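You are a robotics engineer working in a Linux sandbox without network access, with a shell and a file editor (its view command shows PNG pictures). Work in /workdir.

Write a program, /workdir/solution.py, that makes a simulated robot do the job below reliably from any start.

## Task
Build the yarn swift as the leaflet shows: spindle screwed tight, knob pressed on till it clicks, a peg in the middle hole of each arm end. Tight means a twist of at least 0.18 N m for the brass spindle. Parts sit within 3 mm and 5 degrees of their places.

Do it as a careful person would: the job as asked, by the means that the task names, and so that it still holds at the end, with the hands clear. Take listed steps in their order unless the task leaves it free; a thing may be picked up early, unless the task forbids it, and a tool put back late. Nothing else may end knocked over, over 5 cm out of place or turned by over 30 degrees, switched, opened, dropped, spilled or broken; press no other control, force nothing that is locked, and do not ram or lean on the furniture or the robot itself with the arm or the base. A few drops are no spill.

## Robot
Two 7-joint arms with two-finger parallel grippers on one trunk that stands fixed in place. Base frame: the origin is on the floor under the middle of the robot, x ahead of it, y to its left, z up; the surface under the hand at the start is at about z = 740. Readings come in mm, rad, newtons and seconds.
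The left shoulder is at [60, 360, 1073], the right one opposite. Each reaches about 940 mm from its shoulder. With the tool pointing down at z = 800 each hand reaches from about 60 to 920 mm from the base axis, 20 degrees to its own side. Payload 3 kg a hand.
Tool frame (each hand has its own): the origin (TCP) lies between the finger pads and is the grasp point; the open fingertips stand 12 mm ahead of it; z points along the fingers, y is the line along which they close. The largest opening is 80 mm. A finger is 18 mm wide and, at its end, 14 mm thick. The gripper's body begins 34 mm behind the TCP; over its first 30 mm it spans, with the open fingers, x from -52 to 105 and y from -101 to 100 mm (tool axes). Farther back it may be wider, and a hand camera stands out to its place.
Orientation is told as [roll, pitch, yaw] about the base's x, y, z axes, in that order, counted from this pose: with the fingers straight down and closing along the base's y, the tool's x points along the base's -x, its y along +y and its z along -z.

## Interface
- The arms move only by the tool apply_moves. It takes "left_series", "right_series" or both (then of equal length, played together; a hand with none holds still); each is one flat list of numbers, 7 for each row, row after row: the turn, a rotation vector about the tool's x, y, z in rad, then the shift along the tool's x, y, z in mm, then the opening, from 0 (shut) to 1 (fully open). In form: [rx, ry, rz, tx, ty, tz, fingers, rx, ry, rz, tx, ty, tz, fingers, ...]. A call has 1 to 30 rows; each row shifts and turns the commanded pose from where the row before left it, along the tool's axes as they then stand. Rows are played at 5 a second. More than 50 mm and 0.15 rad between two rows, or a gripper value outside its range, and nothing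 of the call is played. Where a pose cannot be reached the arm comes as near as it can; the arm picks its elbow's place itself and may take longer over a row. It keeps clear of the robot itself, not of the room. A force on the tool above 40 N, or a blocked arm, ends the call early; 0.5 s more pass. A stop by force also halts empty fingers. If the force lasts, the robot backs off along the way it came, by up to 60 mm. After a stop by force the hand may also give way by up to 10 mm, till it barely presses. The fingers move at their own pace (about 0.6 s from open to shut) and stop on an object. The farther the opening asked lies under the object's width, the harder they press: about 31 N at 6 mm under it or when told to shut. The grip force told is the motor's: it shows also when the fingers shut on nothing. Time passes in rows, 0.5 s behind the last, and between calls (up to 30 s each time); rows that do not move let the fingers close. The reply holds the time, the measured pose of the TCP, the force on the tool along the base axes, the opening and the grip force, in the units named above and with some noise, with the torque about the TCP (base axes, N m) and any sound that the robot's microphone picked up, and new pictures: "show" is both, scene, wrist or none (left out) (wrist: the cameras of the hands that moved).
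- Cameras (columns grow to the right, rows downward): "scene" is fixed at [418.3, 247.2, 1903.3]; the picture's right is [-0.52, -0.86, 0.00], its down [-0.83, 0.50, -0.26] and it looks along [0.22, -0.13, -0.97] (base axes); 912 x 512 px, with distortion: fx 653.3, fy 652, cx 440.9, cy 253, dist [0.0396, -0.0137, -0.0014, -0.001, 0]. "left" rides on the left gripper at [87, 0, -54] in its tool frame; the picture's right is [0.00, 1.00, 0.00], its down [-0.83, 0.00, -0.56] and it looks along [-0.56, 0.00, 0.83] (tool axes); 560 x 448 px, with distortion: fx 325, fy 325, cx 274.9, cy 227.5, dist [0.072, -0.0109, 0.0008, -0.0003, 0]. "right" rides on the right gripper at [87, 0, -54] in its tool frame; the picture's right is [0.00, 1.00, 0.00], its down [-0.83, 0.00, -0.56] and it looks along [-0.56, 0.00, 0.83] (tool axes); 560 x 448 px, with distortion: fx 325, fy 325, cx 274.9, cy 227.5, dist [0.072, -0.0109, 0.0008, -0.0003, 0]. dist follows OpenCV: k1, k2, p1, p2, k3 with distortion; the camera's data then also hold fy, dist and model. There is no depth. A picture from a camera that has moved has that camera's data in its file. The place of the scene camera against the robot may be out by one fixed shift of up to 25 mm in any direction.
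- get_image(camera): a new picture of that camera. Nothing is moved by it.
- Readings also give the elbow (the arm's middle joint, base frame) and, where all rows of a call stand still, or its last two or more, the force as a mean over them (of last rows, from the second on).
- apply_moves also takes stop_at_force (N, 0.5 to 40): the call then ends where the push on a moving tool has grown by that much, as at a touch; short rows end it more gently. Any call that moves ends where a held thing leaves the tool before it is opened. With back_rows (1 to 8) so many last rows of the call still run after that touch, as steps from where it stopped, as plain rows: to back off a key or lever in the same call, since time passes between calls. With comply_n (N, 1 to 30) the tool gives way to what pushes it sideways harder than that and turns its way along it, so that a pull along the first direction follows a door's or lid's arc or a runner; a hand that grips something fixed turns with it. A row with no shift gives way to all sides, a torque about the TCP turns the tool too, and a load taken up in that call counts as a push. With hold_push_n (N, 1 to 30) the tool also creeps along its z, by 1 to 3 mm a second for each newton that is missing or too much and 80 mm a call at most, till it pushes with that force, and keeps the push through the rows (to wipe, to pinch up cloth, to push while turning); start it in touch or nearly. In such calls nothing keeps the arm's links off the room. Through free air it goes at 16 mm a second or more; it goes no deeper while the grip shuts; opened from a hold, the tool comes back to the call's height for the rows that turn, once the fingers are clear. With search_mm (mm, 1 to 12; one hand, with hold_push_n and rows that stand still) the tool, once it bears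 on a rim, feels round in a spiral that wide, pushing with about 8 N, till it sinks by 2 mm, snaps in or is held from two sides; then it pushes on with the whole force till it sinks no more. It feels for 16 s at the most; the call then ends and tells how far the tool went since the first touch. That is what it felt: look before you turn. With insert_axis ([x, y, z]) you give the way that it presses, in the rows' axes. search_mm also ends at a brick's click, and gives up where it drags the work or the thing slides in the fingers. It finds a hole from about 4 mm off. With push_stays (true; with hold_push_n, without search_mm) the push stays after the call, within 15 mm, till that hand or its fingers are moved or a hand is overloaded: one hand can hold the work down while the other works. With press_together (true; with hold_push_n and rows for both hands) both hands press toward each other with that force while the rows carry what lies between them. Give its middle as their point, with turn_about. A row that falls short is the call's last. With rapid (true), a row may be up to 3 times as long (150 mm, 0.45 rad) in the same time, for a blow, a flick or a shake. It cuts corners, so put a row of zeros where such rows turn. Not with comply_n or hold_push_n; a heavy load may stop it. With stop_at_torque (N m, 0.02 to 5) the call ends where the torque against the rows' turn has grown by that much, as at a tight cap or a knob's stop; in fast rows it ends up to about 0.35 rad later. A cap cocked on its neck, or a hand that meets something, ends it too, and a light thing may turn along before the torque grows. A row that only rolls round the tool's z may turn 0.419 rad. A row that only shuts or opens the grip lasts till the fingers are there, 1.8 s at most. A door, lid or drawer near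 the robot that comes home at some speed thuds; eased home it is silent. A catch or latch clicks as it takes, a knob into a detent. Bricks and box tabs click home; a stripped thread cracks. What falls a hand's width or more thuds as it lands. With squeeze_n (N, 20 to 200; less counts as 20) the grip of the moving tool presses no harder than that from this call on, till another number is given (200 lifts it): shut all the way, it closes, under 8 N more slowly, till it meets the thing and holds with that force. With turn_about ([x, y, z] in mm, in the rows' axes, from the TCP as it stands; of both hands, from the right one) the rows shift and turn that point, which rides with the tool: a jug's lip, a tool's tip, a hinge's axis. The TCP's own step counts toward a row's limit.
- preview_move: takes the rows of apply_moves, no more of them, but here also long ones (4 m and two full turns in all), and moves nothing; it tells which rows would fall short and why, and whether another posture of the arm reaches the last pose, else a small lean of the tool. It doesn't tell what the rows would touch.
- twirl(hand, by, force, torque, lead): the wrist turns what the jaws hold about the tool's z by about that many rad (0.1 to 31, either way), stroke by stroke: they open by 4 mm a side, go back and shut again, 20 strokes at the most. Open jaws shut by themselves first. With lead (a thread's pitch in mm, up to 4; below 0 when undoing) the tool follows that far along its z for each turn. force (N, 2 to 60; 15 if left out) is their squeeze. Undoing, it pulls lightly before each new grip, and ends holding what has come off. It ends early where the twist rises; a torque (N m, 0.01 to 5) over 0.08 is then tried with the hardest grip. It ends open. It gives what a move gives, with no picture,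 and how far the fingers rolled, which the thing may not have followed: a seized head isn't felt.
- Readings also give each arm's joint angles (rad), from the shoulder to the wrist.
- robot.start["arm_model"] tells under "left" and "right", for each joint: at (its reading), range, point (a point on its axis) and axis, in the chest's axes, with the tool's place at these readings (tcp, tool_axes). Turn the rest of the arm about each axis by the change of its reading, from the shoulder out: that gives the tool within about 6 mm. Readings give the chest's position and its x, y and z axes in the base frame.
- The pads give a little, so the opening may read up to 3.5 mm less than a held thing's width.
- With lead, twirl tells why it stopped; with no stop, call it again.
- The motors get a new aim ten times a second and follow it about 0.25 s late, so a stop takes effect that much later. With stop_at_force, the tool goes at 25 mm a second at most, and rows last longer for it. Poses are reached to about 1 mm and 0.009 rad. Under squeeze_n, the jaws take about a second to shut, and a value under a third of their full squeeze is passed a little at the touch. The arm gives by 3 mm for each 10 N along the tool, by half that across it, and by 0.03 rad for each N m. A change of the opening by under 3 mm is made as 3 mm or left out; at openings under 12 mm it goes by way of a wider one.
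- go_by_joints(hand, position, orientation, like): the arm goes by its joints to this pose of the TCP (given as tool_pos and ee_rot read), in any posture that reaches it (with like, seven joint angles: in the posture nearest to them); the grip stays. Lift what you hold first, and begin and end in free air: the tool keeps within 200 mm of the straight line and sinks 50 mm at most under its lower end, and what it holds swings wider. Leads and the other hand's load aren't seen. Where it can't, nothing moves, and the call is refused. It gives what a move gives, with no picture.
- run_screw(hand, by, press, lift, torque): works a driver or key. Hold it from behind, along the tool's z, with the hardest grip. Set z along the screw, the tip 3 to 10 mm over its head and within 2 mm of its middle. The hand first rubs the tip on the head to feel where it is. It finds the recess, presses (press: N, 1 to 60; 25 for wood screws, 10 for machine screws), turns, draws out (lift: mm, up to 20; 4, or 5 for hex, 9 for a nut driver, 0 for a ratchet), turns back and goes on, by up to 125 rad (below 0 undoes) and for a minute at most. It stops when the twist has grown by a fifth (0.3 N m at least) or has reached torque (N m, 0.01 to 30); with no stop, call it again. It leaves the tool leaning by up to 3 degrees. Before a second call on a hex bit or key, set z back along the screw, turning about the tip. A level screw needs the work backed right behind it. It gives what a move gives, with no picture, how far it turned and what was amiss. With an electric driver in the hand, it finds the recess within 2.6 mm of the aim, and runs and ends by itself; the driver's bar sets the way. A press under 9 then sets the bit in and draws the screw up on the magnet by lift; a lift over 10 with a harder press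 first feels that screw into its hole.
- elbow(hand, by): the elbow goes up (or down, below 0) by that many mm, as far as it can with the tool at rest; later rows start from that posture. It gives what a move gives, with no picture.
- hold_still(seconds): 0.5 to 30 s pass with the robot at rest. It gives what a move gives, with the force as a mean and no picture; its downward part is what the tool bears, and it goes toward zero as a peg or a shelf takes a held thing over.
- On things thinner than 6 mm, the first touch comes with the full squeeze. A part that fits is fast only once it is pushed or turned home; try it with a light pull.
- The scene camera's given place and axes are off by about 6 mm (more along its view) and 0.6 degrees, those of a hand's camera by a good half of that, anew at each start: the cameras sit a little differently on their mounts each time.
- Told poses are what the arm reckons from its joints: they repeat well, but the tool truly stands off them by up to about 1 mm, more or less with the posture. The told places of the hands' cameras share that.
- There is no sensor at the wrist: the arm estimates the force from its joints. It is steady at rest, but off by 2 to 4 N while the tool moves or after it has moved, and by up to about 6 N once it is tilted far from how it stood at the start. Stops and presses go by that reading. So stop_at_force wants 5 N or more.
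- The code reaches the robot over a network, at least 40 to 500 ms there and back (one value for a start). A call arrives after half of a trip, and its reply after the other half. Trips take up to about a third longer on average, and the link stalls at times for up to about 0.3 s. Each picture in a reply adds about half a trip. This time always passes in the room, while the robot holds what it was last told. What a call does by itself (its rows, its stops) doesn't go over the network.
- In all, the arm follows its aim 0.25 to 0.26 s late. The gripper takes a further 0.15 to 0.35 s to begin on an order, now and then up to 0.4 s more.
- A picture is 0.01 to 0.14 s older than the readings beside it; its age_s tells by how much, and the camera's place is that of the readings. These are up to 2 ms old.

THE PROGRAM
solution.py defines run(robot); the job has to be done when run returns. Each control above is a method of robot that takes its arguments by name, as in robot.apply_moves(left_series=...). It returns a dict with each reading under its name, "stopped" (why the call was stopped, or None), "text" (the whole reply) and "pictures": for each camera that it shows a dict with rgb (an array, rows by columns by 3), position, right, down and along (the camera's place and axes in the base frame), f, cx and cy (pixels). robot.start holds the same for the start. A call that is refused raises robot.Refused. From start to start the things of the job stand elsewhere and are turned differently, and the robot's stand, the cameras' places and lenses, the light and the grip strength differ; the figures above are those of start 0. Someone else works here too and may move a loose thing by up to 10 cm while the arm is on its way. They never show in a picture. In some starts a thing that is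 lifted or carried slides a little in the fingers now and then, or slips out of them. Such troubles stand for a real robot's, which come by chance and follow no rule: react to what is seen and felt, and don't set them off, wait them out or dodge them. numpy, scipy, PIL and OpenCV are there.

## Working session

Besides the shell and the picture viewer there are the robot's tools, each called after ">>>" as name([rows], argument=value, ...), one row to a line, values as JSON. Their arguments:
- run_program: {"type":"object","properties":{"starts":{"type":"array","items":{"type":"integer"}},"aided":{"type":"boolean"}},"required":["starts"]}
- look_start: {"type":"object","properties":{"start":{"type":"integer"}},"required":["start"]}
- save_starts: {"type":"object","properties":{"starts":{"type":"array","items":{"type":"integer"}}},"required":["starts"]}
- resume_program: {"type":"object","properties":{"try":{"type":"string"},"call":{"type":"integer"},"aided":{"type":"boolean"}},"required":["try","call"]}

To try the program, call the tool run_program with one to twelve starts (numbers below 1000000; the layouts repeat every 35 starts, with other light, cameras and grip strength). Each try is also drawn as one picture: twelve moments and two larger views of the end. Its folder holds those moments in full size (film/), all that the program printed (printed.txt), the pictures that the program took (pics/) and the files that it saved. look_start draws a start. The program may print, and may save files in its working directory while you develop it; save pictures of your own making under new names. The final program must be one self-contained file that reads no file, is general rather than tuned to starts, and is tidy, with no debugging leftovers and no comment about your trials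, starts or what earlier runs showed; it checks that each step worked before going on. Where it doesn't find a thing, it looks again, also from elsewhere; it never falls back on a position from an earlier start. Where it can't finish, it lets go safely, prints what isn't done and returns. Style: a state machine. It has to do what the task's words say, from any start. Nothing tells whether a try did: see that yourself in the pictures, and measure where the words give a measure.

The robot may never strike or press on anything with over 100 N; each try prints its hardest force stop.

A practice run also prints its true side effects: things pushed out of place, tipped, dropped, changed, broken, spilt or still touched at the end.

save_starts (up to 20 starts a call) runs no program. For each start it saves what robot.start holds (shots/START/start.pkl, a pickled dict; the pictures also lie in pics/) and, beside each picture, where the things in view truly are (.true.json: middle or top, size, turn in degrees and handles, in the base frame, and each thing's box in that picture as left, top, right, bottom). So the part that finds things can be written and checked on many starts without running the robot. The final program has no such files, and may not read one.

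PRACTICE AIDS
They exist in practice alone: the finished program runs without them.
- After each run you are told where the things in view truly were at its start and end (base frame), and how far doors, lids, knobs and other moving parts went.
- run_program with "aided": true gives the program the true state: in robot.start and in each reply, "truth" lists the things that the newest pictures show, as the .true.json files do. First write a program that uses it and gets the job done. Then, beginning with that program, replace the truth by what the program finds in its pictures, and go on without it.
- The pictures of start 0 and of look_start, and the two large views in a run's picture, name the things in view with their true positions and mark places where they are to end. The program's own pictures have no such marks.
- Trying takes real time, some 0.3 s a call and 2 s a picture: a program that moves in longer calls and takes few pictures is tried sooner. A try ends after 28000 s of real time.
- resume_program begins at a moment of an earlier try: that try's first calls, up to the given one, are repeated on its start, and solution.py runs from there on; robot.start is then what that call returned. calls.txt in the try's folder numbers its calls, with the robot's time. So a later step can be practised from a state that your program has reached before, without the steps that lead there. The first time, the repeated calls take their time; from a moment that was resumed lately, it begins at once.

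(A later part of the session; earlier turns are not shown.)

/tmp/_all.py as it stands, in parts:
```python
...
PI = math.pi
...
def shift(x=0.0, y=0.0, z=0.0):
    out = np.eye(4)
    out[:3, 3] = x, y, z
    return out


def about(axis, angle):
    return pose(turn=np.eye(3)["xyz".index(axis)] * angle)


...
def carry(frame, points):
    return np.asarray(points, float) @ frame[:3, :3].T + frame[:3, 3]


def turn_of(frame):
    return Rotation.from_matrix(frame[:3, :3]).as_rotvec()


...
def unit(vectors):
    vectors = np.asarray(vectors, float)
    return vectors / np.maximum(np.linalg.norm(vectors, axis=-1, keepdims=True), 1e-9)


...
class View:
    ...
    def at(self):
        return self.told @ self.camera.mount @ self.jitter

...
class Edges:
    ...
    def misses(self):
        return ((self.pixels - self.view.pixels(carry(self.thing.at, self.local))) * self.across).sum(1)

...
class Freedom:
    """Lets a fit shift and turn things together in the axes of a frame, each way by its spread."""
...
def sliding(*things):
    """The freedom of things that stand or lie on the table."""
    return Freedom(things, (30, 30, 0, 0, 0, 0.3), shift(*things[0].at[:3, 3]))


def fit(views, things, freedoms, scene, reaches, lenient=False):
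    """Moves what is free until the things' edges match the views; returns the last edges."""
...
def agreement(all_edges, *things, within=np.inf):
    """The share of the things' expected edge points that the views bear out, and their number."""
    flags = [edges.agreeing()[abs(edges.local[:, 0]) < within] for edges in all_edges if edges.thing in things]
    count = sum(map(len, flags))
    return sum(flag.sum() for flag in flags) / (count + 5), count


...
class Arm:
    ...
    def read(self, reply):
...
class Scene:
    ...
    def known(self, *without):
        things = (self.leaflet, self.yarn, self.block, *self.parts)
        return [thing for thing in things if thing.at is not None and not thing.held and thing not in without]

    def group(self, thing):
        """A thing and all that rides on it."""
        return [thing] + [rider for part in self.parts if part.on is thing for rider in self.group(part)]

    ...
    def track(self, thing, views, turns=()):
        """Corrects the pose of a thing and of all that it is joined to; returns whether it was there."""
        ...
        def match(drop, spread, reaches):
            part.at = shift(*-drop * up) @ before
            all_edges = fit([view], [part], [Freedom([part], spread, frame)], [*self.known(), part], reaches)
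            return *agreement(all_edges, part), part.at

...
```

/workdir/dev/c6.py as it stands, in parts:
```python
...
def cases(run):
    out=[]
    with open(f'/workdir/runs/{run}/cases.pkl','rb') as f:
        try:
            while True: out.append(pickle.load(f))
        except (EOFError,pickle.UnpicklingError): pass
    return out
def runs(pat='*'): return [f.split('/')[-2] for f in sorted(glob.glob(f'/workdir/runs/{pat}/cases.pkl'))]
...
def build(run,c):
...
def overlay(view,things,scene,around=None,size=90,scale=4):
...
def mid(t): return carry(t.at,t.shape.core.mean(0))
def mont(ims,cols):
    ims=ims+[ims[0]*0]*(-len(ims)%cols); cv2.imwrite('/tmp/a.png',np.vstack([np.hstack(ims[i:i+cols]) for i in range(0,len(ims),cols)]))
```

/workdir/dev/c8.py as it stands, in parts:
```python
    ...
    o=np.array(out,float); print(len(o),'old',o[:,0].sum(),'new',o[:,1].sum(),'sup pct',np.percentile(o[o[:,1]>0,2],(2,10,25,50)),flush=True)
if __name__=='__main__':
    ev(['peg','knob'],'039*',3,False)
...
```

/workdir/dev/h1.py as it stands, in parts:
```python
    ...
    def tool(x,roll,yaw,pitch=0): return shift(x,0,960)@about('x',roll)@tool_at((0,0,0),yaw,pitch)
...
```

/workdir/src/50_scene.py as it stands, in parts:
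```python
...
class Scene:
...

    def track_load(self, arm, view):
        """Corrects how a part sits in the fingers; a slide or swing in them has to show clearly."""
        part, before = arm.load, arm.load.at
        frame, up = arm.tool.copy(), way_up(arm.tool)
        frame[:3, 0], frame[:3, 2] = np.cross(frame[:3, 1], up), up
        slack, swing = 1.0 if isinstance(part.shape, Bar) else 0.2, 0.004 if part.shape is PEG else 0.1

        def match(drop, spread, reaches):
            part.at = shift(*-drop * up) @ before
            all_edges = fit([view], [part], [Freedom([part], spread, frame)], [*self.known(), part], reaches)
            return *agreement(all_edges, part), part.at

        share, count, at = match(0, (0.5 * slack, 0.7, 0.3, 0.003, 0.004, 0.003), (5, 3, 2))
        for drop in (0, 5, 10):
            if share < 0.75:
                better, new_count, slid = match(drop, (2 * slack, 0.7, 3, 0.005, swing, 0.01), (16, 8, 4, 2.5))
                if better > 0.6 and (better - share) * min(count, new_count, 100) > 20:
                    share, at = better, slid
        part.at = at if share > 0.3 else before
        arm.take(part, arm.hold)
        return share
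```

View /tmp/a.png

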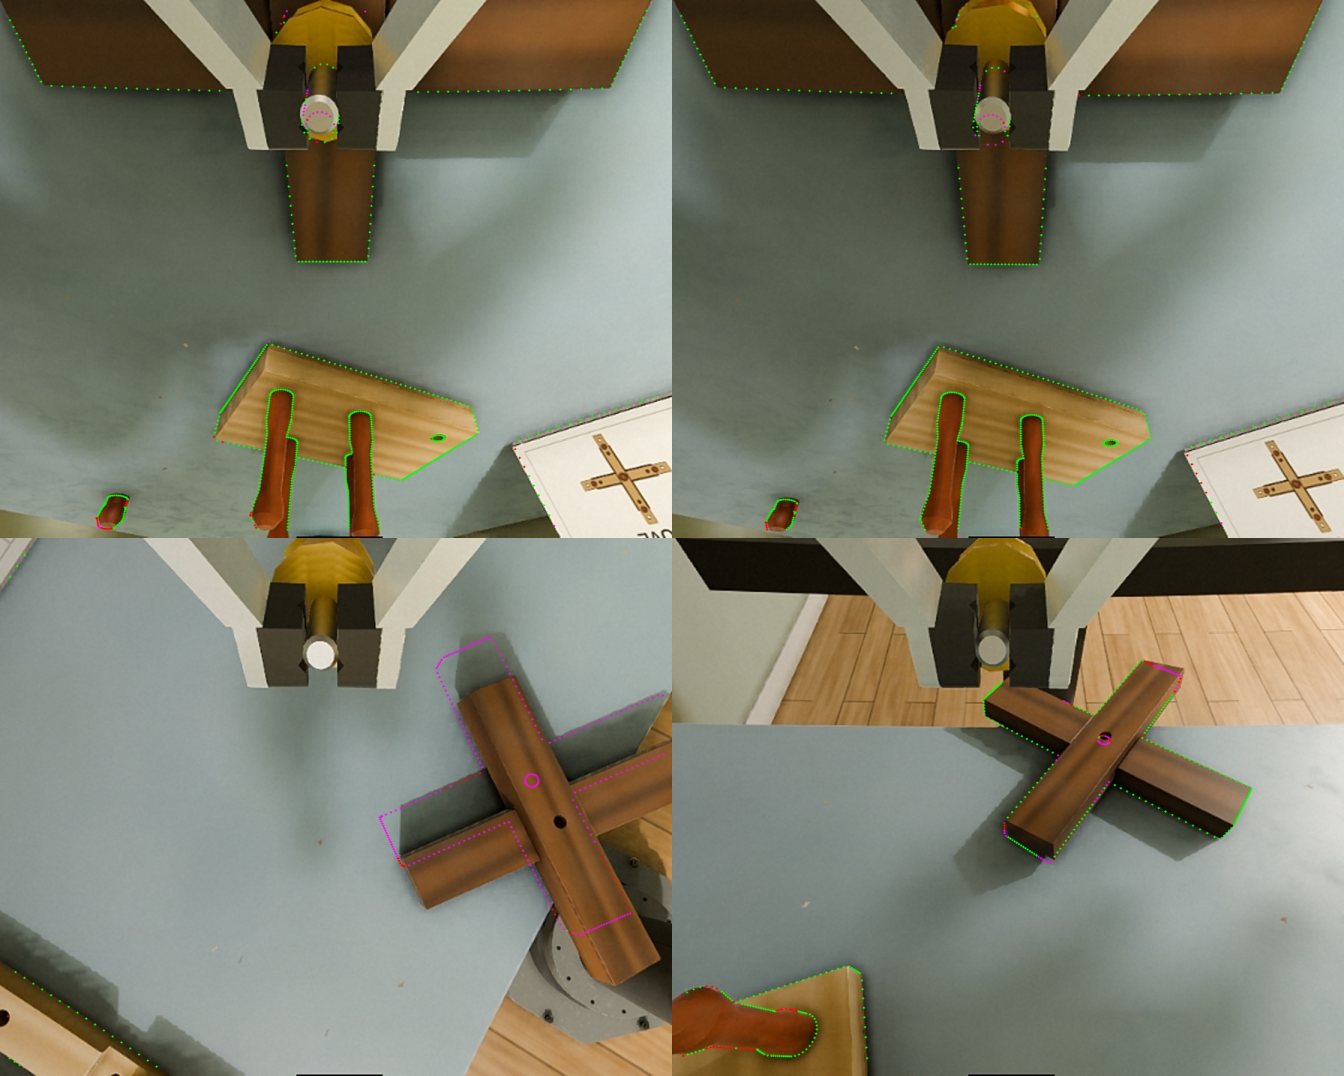

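```bash
cd /workdir/dev; cat > /tmp/x.py <<'E'
from c6 import *
run='041_start240'
C=[c for c in cases(run) if c['kind']=='track' and c['thing']==4]
print([(c['n'],int(c['r']),len(c['views'])) for c in C][:16], [(c['n'],int(c['r']),len(c['views'])) for c in C][-8:])
sc,t,V=build(run,[c for c in C if c['n']==152][1]); sc.track(t,V)
ims=[overlay(v,[sc.lower_foot,sc.upper_foot],sc.known(),mid(t),110,3) for v in V[:4]]
mont(ims,2)
# free fit
f=Freedom([t],(3,3,10,.1,.1,.05),t.at.copy()); b=t.at.copy()
E=fit(V,[sc.lower_foot,t],[sliding(sc.lower_foot),f],sc.known(),(8,5,3,2)); print(agreement(E,t),agreement(E,sc.lower_foot),t.at[:3,3],sc.lower_foot.at[:3,3],np.degrees(turn_of(inverse(sc.lower_foot.at@about('z',PI/2))@t.at)))
E
PYTHONPATH=$PYTHONPATH:. python /tmp/x.py
```

```text
[(49, 1, 1), (65, 1, 1), (77, 1, 1), (103, 1, 3), (123, 1, 1), (148, 0, 3), (148, 0, 3), (148, 0, 3), (148, 0, 3), (152, 0, 3), (152, 1, 5), (172, 0, 1), (180, 0, 3), (180, 0, 3), (180, 0, 3), (180, 0, 3)] [(233, 1, 3), (251, 0, 1), (262, 1, 1), (266, 1, 1), (327, 0, 1), (332, 0, 3), (332, 1, 3), (349, 1, 3)]
(np.float64(0.777972027972028), 567) (np.float64(0.6797385620915033), 454) [518.35  14.73 745.16] [517.56  13.06 740.01] [  0.45  13.98 179.39]
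```

View /tmp/a.png

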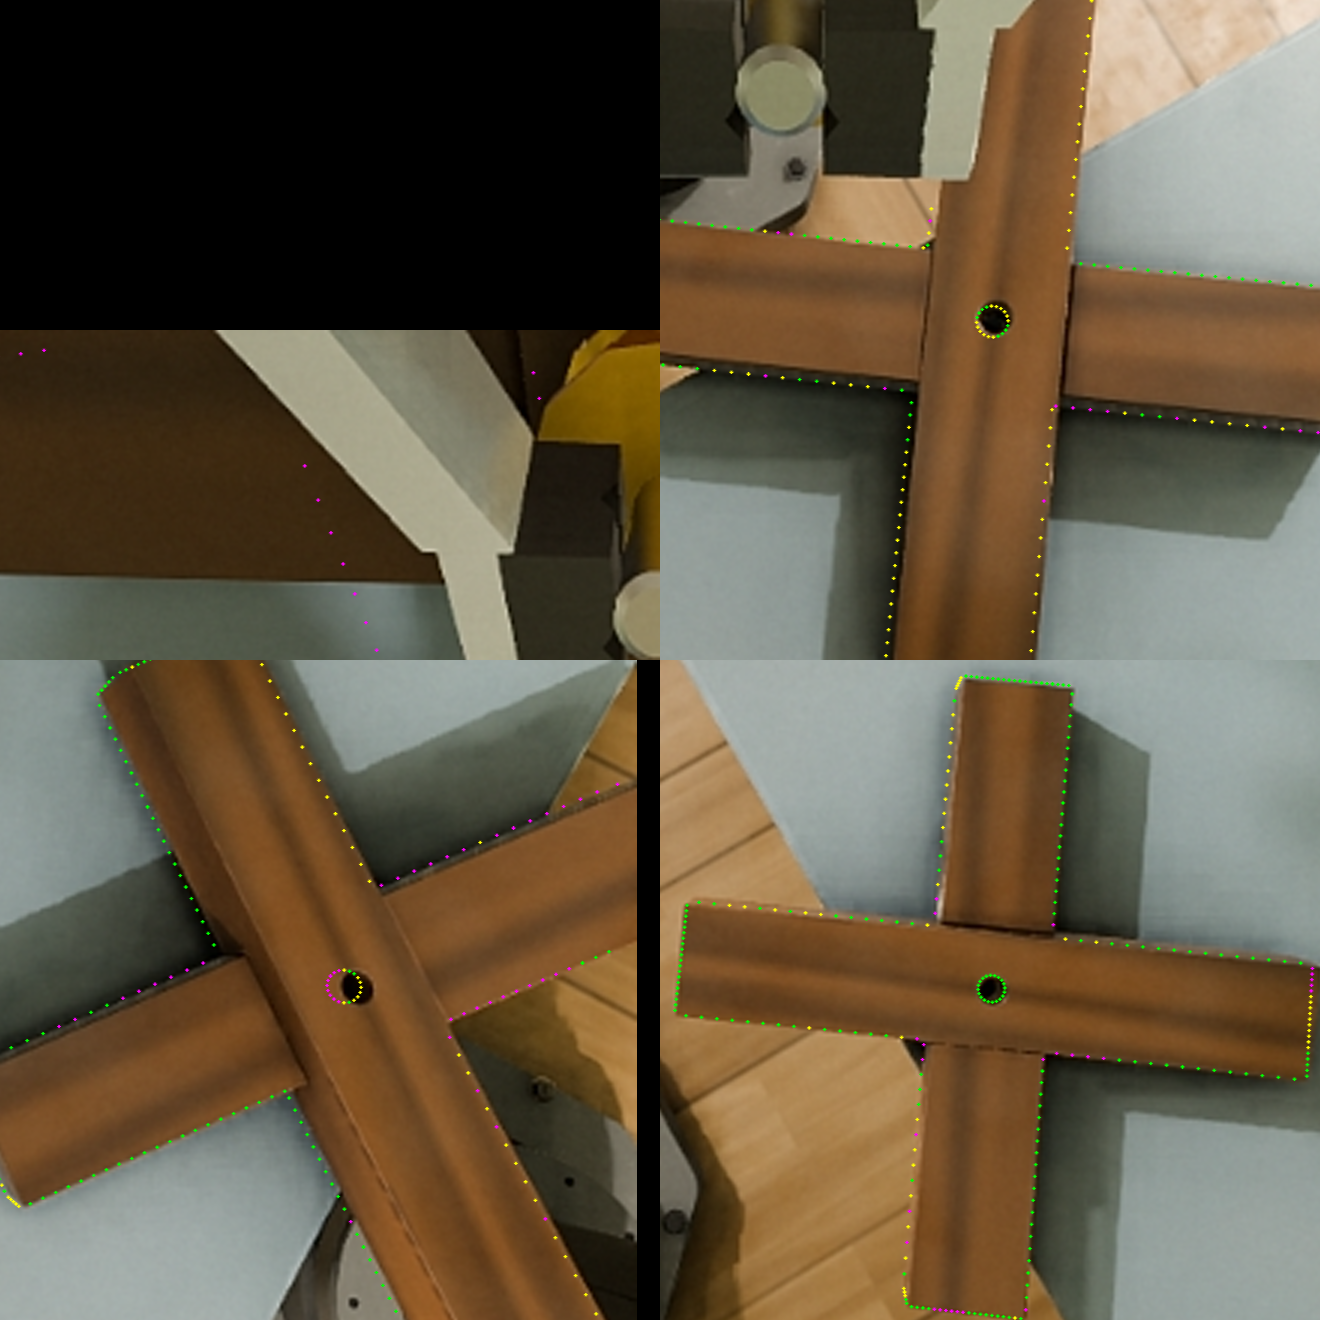

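```bash
cd /workdir/dev; cat > c13.py <<'E'
# spindle insertions: last in-hand picture before lowering, and the outcome
from c6 import *
import re
def insertions(pat):
    for run in runs(pat):
        L=open(f'/workdir/runs/{run}/log.txt').read().split('\n'); n=0; plan=''; pic=0
        for l in L:
            m=re.match(r'#(\d+) pic',l)
            if m: pic=int(m.group(1))
            if l.startswith('   plan spindle'): plan=l[16:]
            if l.startswith('   LOWER spindle') and '>' in plan:
                v=re.findall(r'-?\d+\.?\d*',l); yield run,pic,plan,int(v[0]),np.array(v[1:4],float)
if __name__=='__main__':
    ims=[]
    for run,pic,plan,calls,d in insertions('0[34][901]*'):
        C=[c for c in cases(run) if c['n']==pic and c['kind']=='track_load']
        if not C: continue
        c=C[0]; sc,t,V=build(run,c); t.at=c['after'][c['thing']]
        print(run[-3:],pic,re.sub(r' g\d+ c\d+','',plan),calls,d,'%.2f'%c['r'])
        im=overlay(V[0],[t],[t],carry(t.at,(0,0,45)),55,2); cv2.putText(im,'%s %d %.0f'%(run[-3:],calls,d[2]),(2,210),0,.6,(0,0,255) if calls>1 else (255,255,255),2); ims.append(im)
    mont(ims[:42],7)
E
OMP_NUM_THREADS=1 python c13.py
```

```text
148 126 r(3,49|w8 l15) > r(3,49|w8 l75) 1 [-0.1  0.6 -0.8] 0.79
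164 82 r(3,49|w8 l15) > r(3,49|w8 l75) 1 [ 0.   0.3 -0.5] 0.67
175 120 r(3,49|w8 l15) > r(3,49|w8 l75) 1 [-0.7  0.7 -0.7] 0.58
187 95 r(3,49|w8 l15) > r(3,49|w8 l75) 1 [-1.   0.2 -0.9] 0.50
188 100 r(3,49|w8 l15) > r(3,49|w8 l75) 1 [-0.2  0.3 -0.1] 0.62
189 82 r(3,49|w8 l15) > r(3,49|w8 l75) 13 [ 1.3  0.  11.7] 0.48
189 125 r(3,49|w8 l15) > r(3,49|w8 l75) 1 [0.  0.1 0.7] 0.64
192 113 r(3,49|w8 l15) > r(3,49|w8 l75) 1 [-0.2  0.5  2.5] 0.61
193 83 r(3,49|w8 l15) > r(3,49|w8 l75) 1 [-0.4 -0.5 -0.6] 0.45
196 104 r(3,49|w8 l15) > r(3,49|w8 l75) 3 [ 1.1 -0.5 -1.1] 0.56
200 83 r(3,49|w8 l15) > r(3,49|w8 l75) 1 [ 0.2 -0.5 -0.9] 0.48
202 95 r(3,49|w8 l15) > r(3,49|w8 l75) 1 [ 0.3 -0.3 -0.8] 0.70
177 100 r(3,49|w8 l15) > r(3,49|w8 l75) 1 [ 0.2  0.3 -0. ] 0.78
182 90 r(3,49|w8 l15) > r(3,49|w8 l75) 11 [-0.5 -0.9 -0.1] 0.50
183 93 r(3,49|w8 l15) > r(3,49|w8 l75) 1 [ 0.7  0.  -0.1] 0.45
185 82 r(3,49|w8 l15) > r(3,49|w8 l75) 1 [-0.6  0.  -0.8] 0.58
199 95 r(3,49|w8 l15) > r(3,49|w8 l75) 13 [-0.2 -0.   0.8] 0.58
206 131 r(-2,50|w8 l45) > r(-2,50|w8 l45) 1 [-0.   0.5 -0.6] 0.84
208 97 r(3,49|w8 l15) > r(3,49|w8 l75) 1 [0.5 0.5 1.1] 0.67
209 115 l(3,49|w8 l15) > l(3,49|w8 l75) 13 [ 0.2  0.4 10.2] 0.49
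209 155 l(3,49|w8 l15) > l(3,49|w8 l75) 1 [-0.7  0.4  0.5] 0.48
222 125 r(-2,50|w8 l45) > r(-2,50|w8 l45) 1 [-0.1 -0.2  0.3] 0.79
223 106 r(3,49|w8 l15) > r(3,49|w8 l75) 1 [ 0.6  0.  -0.2] 0.84
225 99 r(3,49|w8 l15) > r(3,49|w8 l75) 13 [ 1.4 -0.2 10.3] 0.50
225 146 r(3,49|w8 l15) > r(3,49|w8 l75) 1 [-0.4 -0.1 -0.5] 0.65
235 122 r(3,49|w8 l15) > r(3,49|w8 l75) 1 [-1.1 -0.4 -0. ] 0.55
236 212 r(3,49|w8 l15) > r(3,49|w8 l75) 1 [ 0.5  0.7 -0.6] 0.82
237 97 r(3,49|w8 l15) > r(3,49|w8 l75) 1 [ 0.4 -0.7  0.1] 0.76
238 98 r(3,49|w8 l15) > r(3,49|w8 l75) 1 [ 0.6 -0.4 -0. ] 0.60
239 98 r(-0,51|w8 l0) > r(-0,51|w8 l0) 1 [-0.1 -0.3 -0. ] 0.77
240 80 r(3,49|w8 l15) > r(3,49|w8 l75) 13 [-1.3 -0.   8.9] 0.44
240 126 r(3,49|w8 l15) > r(3,49|w8 l75) 13 [-1.3 -0.1  4.5] 0.51
240 254 r(3,49|w8 l15) > r(3,49|w8 l75) 1 [-0.   0.2 -1.2] 0.77
241 95 r(-2,50|w8 l45) > r(-2,50|w8 l45) 1 [-0.6 -0.6 -0. ] 0.87
242 102 l(3,49|w8 l15) > l(3,49|w8 l75) 1 [0.1 0.3 0.6] 0.66
243 99 l(3,49|w8 l15) > l(3,49|w8 l75) 1 [ 0.2 -0.2 -0.1] 0.53
244 97 l(3,49|w8 l15) > l(3,49|w8 l75) 1 [-0.2 -0.3 -1. ] 0.76
245 94 r(3,49|w8 l15) > r(3,49|w8 l75) 1 [ 1.3 -0.1  0.9] 0.67
246 99 r(3,49|w8 l15) > r(3,49|w8 l75) 1 [ 0.2 -0.2  1.3] 0.65
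247 100 r(3,49|w8 l15) > r(3,49|w8 l75) 1 [ 0.4  0.2 -0.1] 0.43
```

View /tmp/a.png

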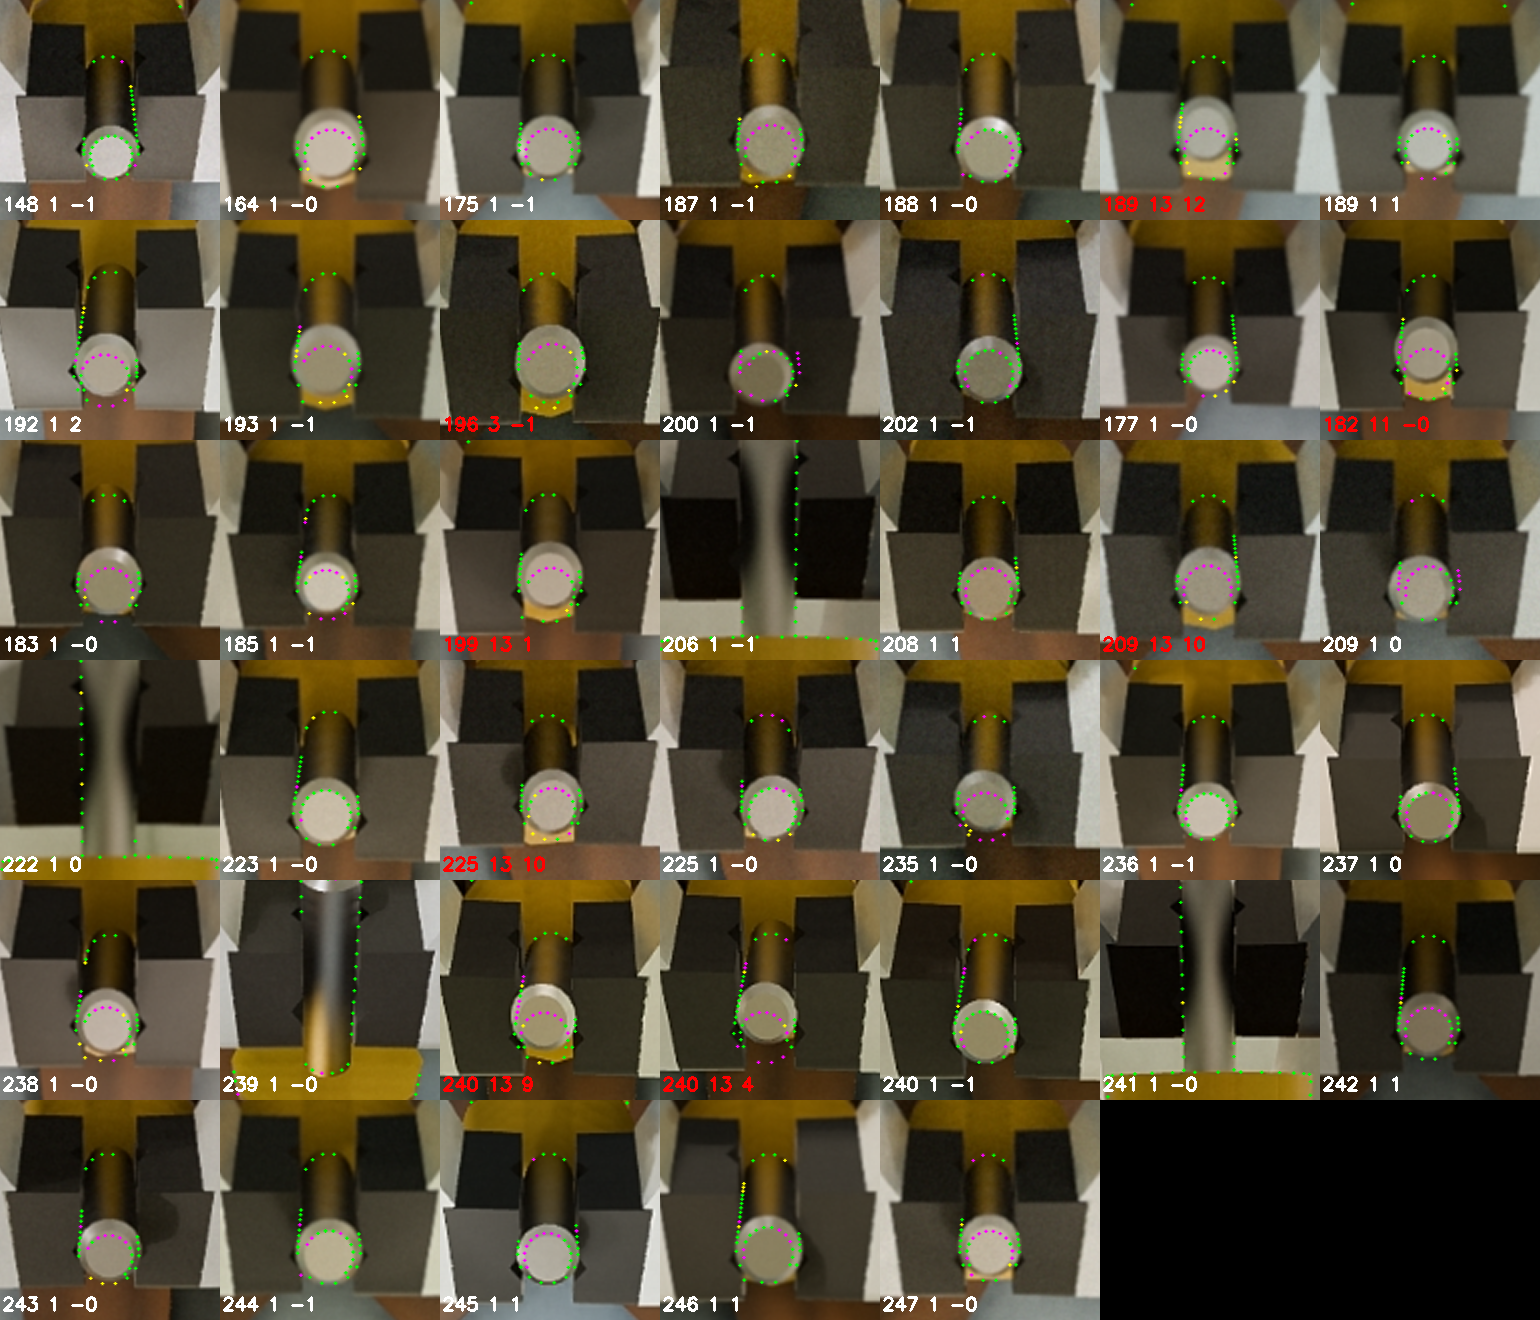

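```bash
cd /workdir/dev; cat > c14.py <<'E'
from c13 import *
sx,sz,sw=map(float,sys.argv[1:4]); ims=[]
for run,pic,plan,calls,d in insertions('0[34][901]*'):
    C=[c for c in cases(run) if c['n']==pic and c['kind']=='track_load']
    if not C: continue
    c=C[0]; sc,t,V=build(run,c); base=c['after'][c['thing']]; tool=c['tool']; res=[]
    frame=tool@shift(z=3)
    for s0,z0 in itertools.product((0,.05,-.05,.1),(0,)):
        t.at=frame@about('y',s0)@inverse(frame)@base
        F=Freedom([t],(sx,.5,sz,.003,sw,.003),frame.copy()); F.moved[4]=s0
        E=fit(V,[t],[F],[*sc.known(),t],(4,3,2),len(sys.argv)>4)
        m=np.concatenate([np.where(e.found,np.minimum(abs(e.misses()),1.5),1.5) for e in E])
        res.append((np.mean(1-(m/1.5)**2),agreement(E,t),t.at,F.moved.copy()))
    best=max(res,key=lambda r:r[0]); t.at=best[2]
    tip=carry(t.at,(0,0,-15.5))-carry(base,(0,0,-15.5)); fw=unit(tool[:3,2]*(1,1,0)) if tool[2,2]>-.99 else tool[:3,0]
    print(run[-3:],'%3d'%pic,plan[-14:-8],'%2d %4.1f'%(calls,d[2]),'%.2f>%.2f/%d'%(c['r'],*best[1]),'tip %5.1f %5.1f %5.1f'%(tip@fw,tip@tool[:3,1],tip[2]),best[3][[0,2]],'%.3f'%best[3][4],np.array([r[3][4] for r in res]),np.array([r[0] for r in res]),'<<<' if calls>1 else '')
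    im=overlay(V[0],[t],[t],carry(t.at,(0,0,40)),70,1.5); cv2.putText(im,'%s %d %.1f'%(run[-3:],calls,tip@fw),(2,205),0,.6,(0,0,255) if calls>1 else (255,255,255),2); ims.append(im)
mont(ims[:42],7)
E
OMP_NUM_THREADS=1 python c14.py 1 1 0.06
```

```text
148 126 w8 l75  1 -0.8 0.79>0.87/58 tip  -0.9  -0.1  -0.0 [-0.06 -0.19] -0.010 [-0.01  0.06 -0.01  0.06] [0.68 0.55 0.68 0.5 ] Traceback (most recent call last):
  File "/workdir/dev/c14.py", line 17, in <module>
    im=overlay(V[0],[t],[t],carry(t.at,(0,0,40)),70,1.5); cv2.putText(im,'%s %d %.1f'%(run[-3:],calls,tip@fw),(2,205),0,.6,(0,0,255) if calls>1 else (255,255,255),2); ims.append(im)
  File "/workdir/dev/c6.py", line 38, in overlay
    c=(view.pixels(around)*scale).astype(int); r=int(size*scale); im=np.pad(im,((r,r),(r,r),(0,0))); c=np.clip(c,0,(560*scale,448*scale)); im=im[c[1]:c[1]+2*r,c[0]:c[0]+2*r]
                                                                                                                                              ~~^^^^^^^^^^^^^^^^^^^^^^^^^^^^^
TypeError: slice indices must be integers or None or have an __index__ method
```

```bash
cd /workdir/dev; sed -i 's/70,1.5)/55,2)/' c14.py; OMP_NUM_THREADS=1 python c14.py 1 1 0.06
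```

```text
148 126 w8 l75  1 -0.8 0.79>0.87/58 tip  -0.9  -0.1  -0.0 [-0.06 -0.19] -0.010 [-0.01  0.06 -0.01  0.06] [0.68 0.55 0.68 0.5 ] 
164  82 w8 l75  1 -0.5 0.67>0.85/41 tip   1.6   0.1   0.5 [ 0.27 -0.68] 0.034 [0.03 0.03 0.03 0.03] [0.76 0.75 0.65 0.76] 
175 120 w8 l75  1 -0.7 0.58>0.56/38 tip  -0.4   0.0   0.2 [ 0.14 -0.2 ] -0.003 [ 0.02  0.03 -0.    0.05] [0.49 0.45 0.5  0.42] 
187  95 w8 l75  1 -0.9 0.50>0.54/36 tip  -0.8  -0.0   0.0 [-0.14 -0.63] -0.003 [-0.   -0.   -0.    0.08] [0.46 0.46 0.47 0.43] 
188 100 w8 l75  1 -0.1 0.62>0.68/42 tip  -0.5  -0.0  -0.3 [-0.29  0.04] -0.007 [-0.01  0.05 -0.01  0.06] [0.62 0.44 0.59 0.5 ] 
189  82 w8 l75 13 11.7 0.48>0.76/46 tip   3.1   0.3  -0.2 [-0.61 -1.15] 0.070 [0.03 0.07 0.03 0.07] [0.41 0.67 0.4  0.71] <<<
189 125 w8 l75  1  0.7 0.64>0.75/39 tip   0.3  -0.1  -0.0 [-0.2  -0.62] 0.014 [0.02 0.01 0.02 0.07] [0.67 0.67 0.67 0.45] 
192 113 w8 l75  1  2.5 0.61>0.70/49 tip   0.2  -0.0  -0.3 [-0.45 -0.61] 0.014 [0.02 0.06 0.01 0.08] [0.5  0.43 0.54 0.34] 
193  83 w8 l75  1 -0.6 0.45>0.81/38 tip   1.5   0.0   0.3 [ 0.13 -0.53] 0.031 [0.03 0.03 0.   0.03] [0.7  0.7  0.35 0.73] 
196 104 w8 l75  3 -1.1 0.56>0.64/34 tip   2.8   0.0   0.3 [ 0.27 -0.03] 0.043 [0.04 0.04 0.04 0.08] [0.54 0.56 0.54 0.41] <<<
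200  83 w8 l75  1 -0.9 0.48>0.56/43 tip   0.9   0.8  -0.1 [0.02 0.57] 0.006 [0.03 0.03 0.01 0.05] [0.44 0.42 0.47 0.34] 
202  95 w8 l75  1 -0.8 0.70>0.83/49 tip  -0.7   0.1   0.4 [ 0.29 -0.46] -0.006 [-0.01 -0.   -0.01  0.06] [0.75 0.69 0.73 0.5 ] 
177 100 w8 l75  1 -0.0 0.78>0.80/50 tip   0.7  -0.0  -0.1 [-0.16 -0.27] 0.016 [0.02 0.05 0.02 0.07] [0.62 0.57 0.68 0.48] 
182  90 w8 l75 11 -0.1 0.50>0.81/54 tip   3.7   0.2   0.5 [-0.12 -1.33] 0.080 [0.03 0.08 0.02 0.08] [0.31 0.76 0.3  0.75] <<<
183  93 w8 l75  1 -0.1 0.45>0.51/34 tip  -1.5  -0.0  -0.0 [-0.29 -1.01] -0.007 [-0.01  0.   -0.01  0.08] [0.51 0.5  0.31 0.47] 
185  82 w8 l75  1 -0.8 0.58>0.80/44 tip   0.3  -0.0  -0.1 [-0.24 -0.57] 0.015 [0.01 0.05 0.01 0.08] [0.68 0.61 0.7  0.34] 
199  95 w8 l75 13  0.8 0.58>0.82/46 tip   1.9   0.0  -0.4 [-0.58 -0.71] 0.043 [0.04 0.04 0.01 0.04] [0.59 0.76 0.45 0.75] <<<
206 131 w8 l45  1 -0.6 0.84>0.84/111 tip   0.3  -0.0   0.1 [-0.2   0.11] -0.001 [-0.   -0.   -0.06 -0.  ] [0.69 0.68 0.54 0.69] 
208  97 w8 l75  1  1.1 0.67>0.58/43 tip   0.8  -0.1   0.0 [0.07 0.12] 0.011 [0.01 0.04 0.02 0.05] [0.58 0.46 0.57 0.47] 
209 115 w8 l75 13 10.2 0.49>0.65/50 tip   3.3   0.1   0.2 [0.16 0.01] 0.050 [ 0.05  0.05 -0.02  0.08] [0.47 0.5  0.29 0.41] <<<
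209 155 w8 l75  1  0.5 0.48>0.61/52 tip   2.2   0.8  -0.1 [-0.32 -0.41] 0.042 [0.02 0.04 0.02 0.11] [0.47 0.47 0.47 0.4 ] 
222 125 w8 l45  1  0.3 0.79>0.81/108 tip   0.4  -0.0   0.1 [ 0.08 -0.27] -0.010 [-0.01 -0.01 -0.08 -0.01] [0.63 0.64 0.53 0.66] 
223 106 w8 l75  1 -0.2 0.84>0.86/44 tip   0.2   0.0   0.2 [ 0.14 -0.05] 0.003 [0.   0.05 0.   0.07] [0.77 0.48 0.77 0.47] 
225  99 w8 l75 13 10.3 0.50>0.76/41 tip   2.9  -0.1   0.4 [ 0.17 -0.32] 0.049 [0.05 0.06 0.05 0.09] [0.7  0.7  0.72 0.46] <<<
225 146 w8 l75  1 -0.5 0.65>0.73/39 tip  -1.6  -0.0   0.2 [ 0.07 -0.5 ] -0.019 [-0.02  0.03 -0.02  0.03] [0.66 0.6  0.66 0.53] 
235 122 w8 l75  1 -0.0 0.55>0.70/45 tip   1.0   0.1  -0.1 [-0.41 -0.79] 0.030 [0.03 0.06 0.03 0.07] [0.54 0.54 0.51 0.51] 
236 212 w8 l75  1 -0.6 0.82>0.81/47 tip  -0.2  -0.0  -0.0 [-0.04 -0.06] -0.002 [-0.    0.06 -0.    0.06] [0.72 0.53 0.69 0.49] 
237  97 w8 l75  1  0.1 0.76>0.72/45 tip   0.4   0.0   0.1 [0.11 0.14] 0.004 [0.   0.06 0.   0.06] [0.63 0.53 0.63 0.58] 
238  98 w8 l75  1 -0.0 0.60>0.78/36 tip  -0.9  -0.1  -0.4 [-0.55 -0.61] -0.002 [-0.   -0.   -0.01  0.05] [0.79 0.79 0.74 0.5 ] 
239  98 |w8 l0  1 -0.0 0.77>0.82/83 tip  -1.4  -0.1  -0.1 [-0.43  0.08] -0.015 [-0.02 -0.   -0.01 -0.  ] [0.63 0.63 0.6  0.61] 
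240  80 w8 l75 13  8.9 0.44>0.78/45 tip   4.3   0.1   0.4 [-0.05 -0.83] 0.081 [0.08 0.08 0.07 0.08] [0.73 0.75 0.53 0.74] <<<
240 126 w8 l75 13  4.5 0.51>0.65/43 tip  -0.7  -0.3  -0.7 [-1.17 -1.43] 0.015 [ 0.01  0.02 -0.    0.1 ] [0.43 0.55 0.46 0.42] <<<
240 254 w8 l75  1 -1.2 0.77>0.77/48 tip  -0.2  -0.0   0.2 [ 0.15 -0.14] -0.002 [-0.    0.03 -0.    0.06] [0.67 0.43 0.66 0.43] 
241  95 w8 l45  1 -0.0 0.87>0.86/109 tip  -0.4   0.0  -0.0 [ 0.38 -0.38] -0.002 [-0. -0. -0. -0.] [0.72 0.72 0.69 0.73] 
242 102 w8 l75  1  0.6 0.66>0.64/48 tip  -0.3  -0.0  -0.1 [-0.17 -0.42] 0.002 [0.   0.   0.   0.05] [0.57 0.57 0.57 0.4 ] 
243  99 w8 l75  1 -0.1 0.53>0.71/44 tip  -1.8  -0.2  -0.3 [-0.53 -0.71] -0.016 [ 0.03  0.03 -0.02  0.06] [0.6  0.61 0.66 0.43] 
244  97 w8 l75  1 -1.0 0.76>0.73/44 tip  -1.0   0.0  -0.1 [-0.16 -0.16] -0.013 [ 0.01  0.04 -0.01  0.04] [0.64 0.4  0.64 0.45] 
245  94 w8 l75  1  0.9 0.67>0.69/47 tip   0.3  -0.0   0.1 [0.2  0.19] 0.002 [0.   0.06 0.03 0.06] [0.64 0.46 0.56 0.43] 
246  99 w8 l75  1  1.3 0.65>0.68/45 tip  -0.6   0.0   0.2 [ 0.22 -0.16] -0.009 [-0.01  0.03 -0.01  0.03] [0.64 0.47 0.61 0.43] 
247 100 w8 l75  1 -0.1 0.43>0.68/45 tip   3.6  -0.0   0.3 [0.33 0.22] 0.053 [0.06 0.06 0.05 0.09] [0.55 0.59 0.62 0.45] 
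```

View /tmp/a.png

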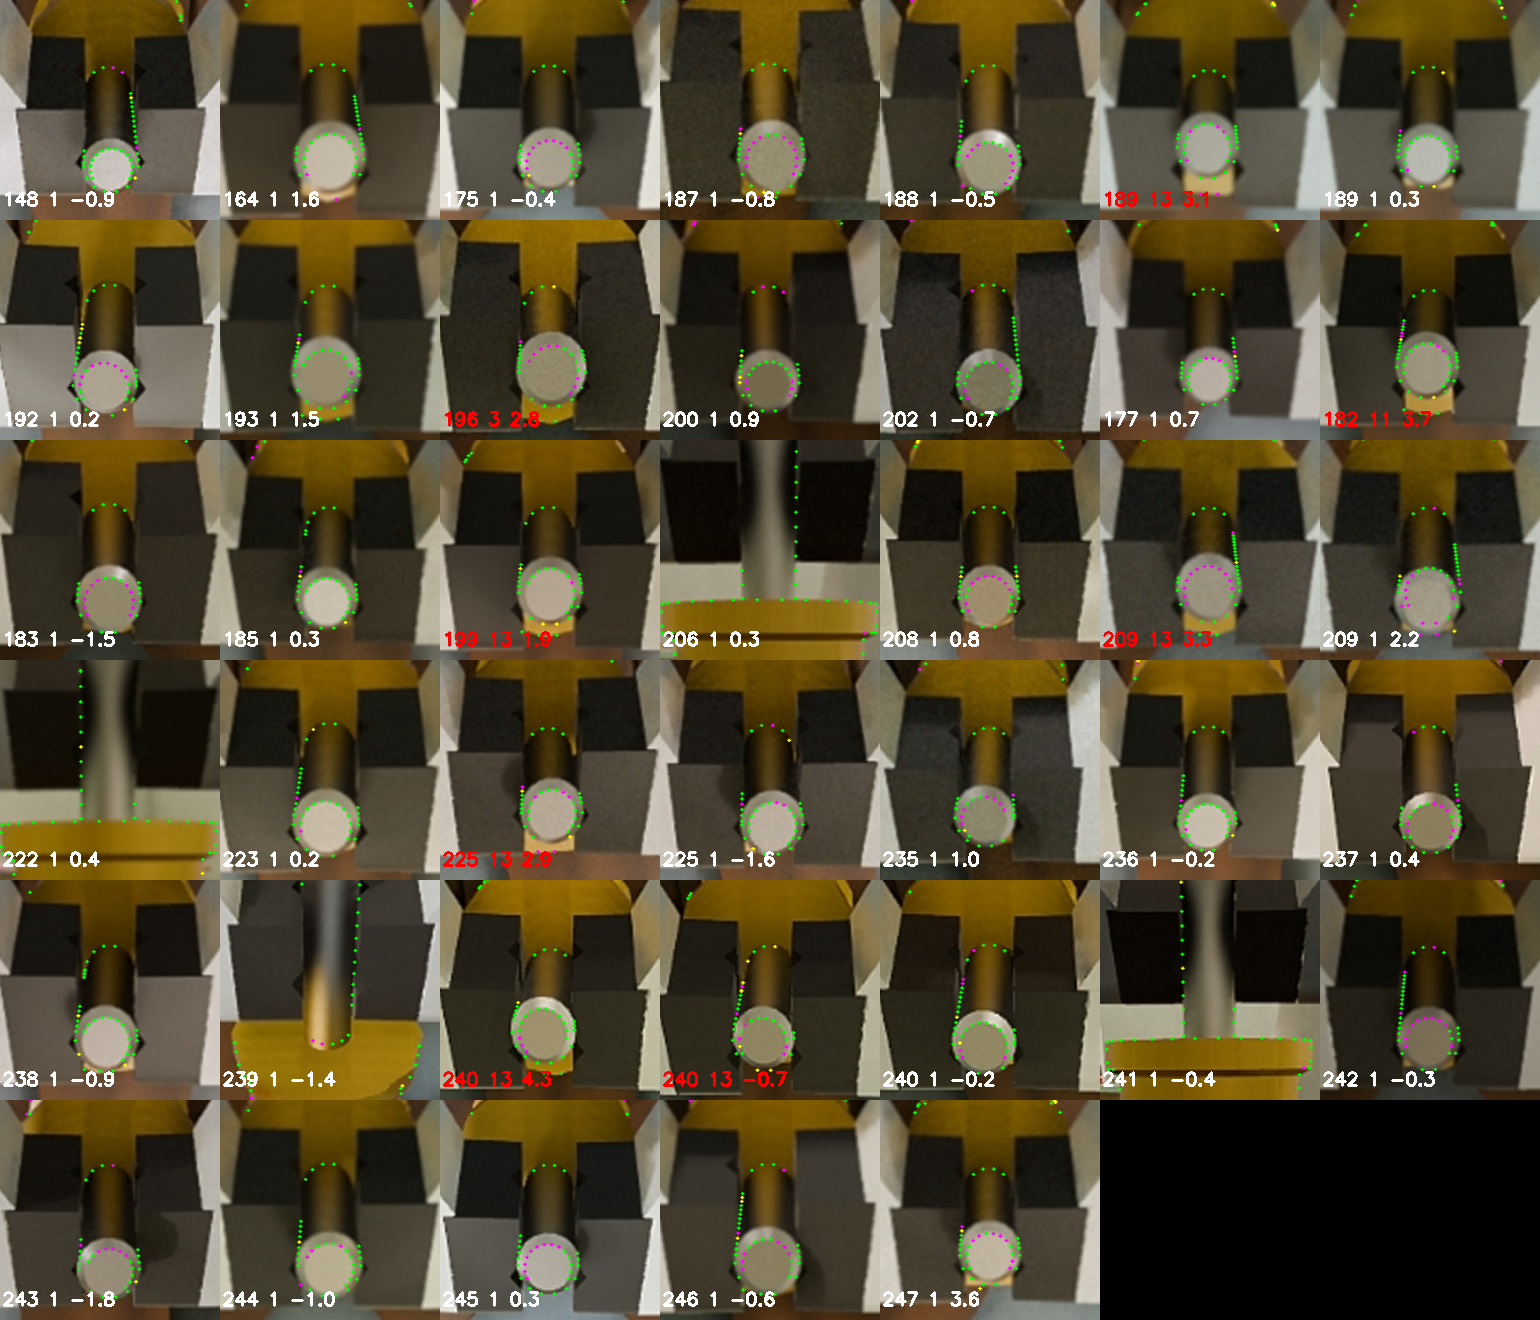

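```bash
cd /workdir/dev; grep -n 'def add_mark' -A14 ../src/10_shapes.py; grep -n 'def add_turned' -A22 ../src/10_shapes.py;  grep -n 'def outline' -A32 ../src/10_shapes.py; grep -n 'TINTS' -B1 -A4 ../src/10_shapes.py
```

```text
95:    def add_mark(self, middle, radius, facing, inside, outside):
96-        ring = circle(20)
97-        self.add_edge(np.array(middle) + radius * ring, np.cross(UP, ring), facing * UP, ring,
98-                      inside, outside)
99-
100-    def add_turned(self, profile, stuff):
101-        """A body of revolution about z; the profile lists radius and height from below."""
102-        corners = np.array([(0, profile[0][1]), *profile, (0, profile[-1][1])], float)
103-        sides = np.diff(corners, axis=0)
104-        normals = unit(np.c_[sides[:, 1], -sides[:, 0]])
105-        for i in range(1, len(corners) - 1):
106-            (radius, z), (next_radius, next_z) = corners[i], corners[i + 1]
107-            if sides[i - 1] @ normals[i] > 1e-6:
108-                ring = circle(32 if radius > 7 else 14)
109-                faces = [n[0] * ring + n[1] * UP for n in normals[i - 1:i + 1]]
100:    def add_turned(self, profile, stuff):
101-        """A body of revolution about z; the profile lists radius and height from below."""
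102-        corners = np.array([(0, profile[0][1]), *profile, (0, profile[-1][1])], float)
103-        sides = np.diff(corners, axis=0)
104-        normals = unit(np.c_[sides[:, 1], -sides[:, 0]])
105-        for i in range(1, len(corners) - 1):
106-            (radius, z), (next_radius, next_z) = corners[i], corners[i + 1]
107-            if sides[i - 1] @ normals[i] > 1e-6:
108-                ring = circle(32 if radius > 7 else 14)
109-                faces = [n[0] * ring + n[1] * UP for n in normals[i - 1:i + 1]]
110-                self.add_edge(radius * ring + z * UP, np.cross(UP, ring), *faces, stuff)
111-            if next_z > z:
112-                ring = circle(12)
113-                self.solids.append(Solid(np.r_[radius * ring + z * UP, next_radius * ring + next_z * UP], stuff))
114-                count = int((next_z - z) / 2 + 0.87)
115-                for share in (np.arange(count) + 0.5) / count:
116-                    self.flanks = np.vstack([self.flanks, [*(corners[i] + share * sides[i]), *normals[i], stuff]])
117-
118-    def outline(self, eye):
119-        """The edge points that bound the shape, or mark it, as seen from eye."""
120-        edges = self.edges
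121-        sight = unit(eye - edges[:, :3])
122-        first, second = (sight * edges[:, 6:9]).sum(1), (sight * edges[:, 9:12]).sum(1)
118:    def outline(self, eye):
119-        """The edge points that bound the shape, or mark it, as seen from eye."""
120-        edges = self.edges
121-        sight = unit(eye - edges[:, :3])
122-        first, second = (sight * edges[:, 6:9]).sum(1), (sight * edges[:, 9:12]).sum(1)
123-        found = [edges[np.where(edges[:, 13] >= 0, first > 0.3, first * second < 0)]]
124-        radius, z, out, up, stuff = self.flanks.T
125-        cosine = (out * radius - up * (eye[2] - z)) / (out * max(math.hypot(*eye[:2]), 1e-6))
126-        seen = abs(cosine) < 0.95
127-        radius, z, out, up, stuff = self.flanks[seen].T
128-        for side in (1, -1):
129-            angle = math.atan2(eye[1], eye[0]) + side * np.arccos(cosine[seen])
130-            c, s = np.cos(angle), np.sin(angle)
131-            normal = np.c_[out * c, out * s, up]
132-            found.append(np.c_[radius * c, radius * s, z, -up * c, -up * s, out,
133-                               normal, normal, stuff, np.full(len(z), -1)])
134-        return np.vstack(found)
135-
136-    def depth_along(self, eye, rays):
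137-        """How far each unit ray runs until it meets the shape, and the stuff there."""
138-        depth, stuff = np.full(len(rays), np.inf), np.zeros(len(rays), int)
139-        for solid in self.solids:
140-            offset = solid.middle - eye
141-            near = np.flatnonzero(offset @ offset - np.maximum(rays @ offset, 0) ** 2 < solid.radius ** 2)
142-            if len(near):
143-                rate = rays[near] @ solid.planes[:, :3].T + 1e-12
144-                meet = -(solid.planes[:, :3] @ eye + solid.planes[:, 3]) / rate
145-                enter = np.where(rate < 0, meet, 0).max(1)
146-                hit = (enter < np.where(rate > 0, meet, np.inf).min(1)) & (enter < depth[near])
147-                depth[near[hit]], stuff[near[hit]] = enter[hit], solid.stuff
148-        return depth, stuff
149-
150-    def gap_to(self, points, within=np.inf):
6-METALS = (BRASS, STEEL)
7:TINTS = np.array([[0, 0, 0], [0.27, 0.42, 0.15], [0.45, 0.5, -0.7], [0.75, 0.3, -0.1],
8-                  [0.25, 0.7, 0.2], [0.05, 0.1, 0.1], [0.08, 0.08, -1.2], [0.08, 0.08, 0.3],
9-                  [0.12, 0.12, 0.45], [-0.6, 0.05, -0.1], [0.3, 0.4, -2.5]])
10-
11-
```

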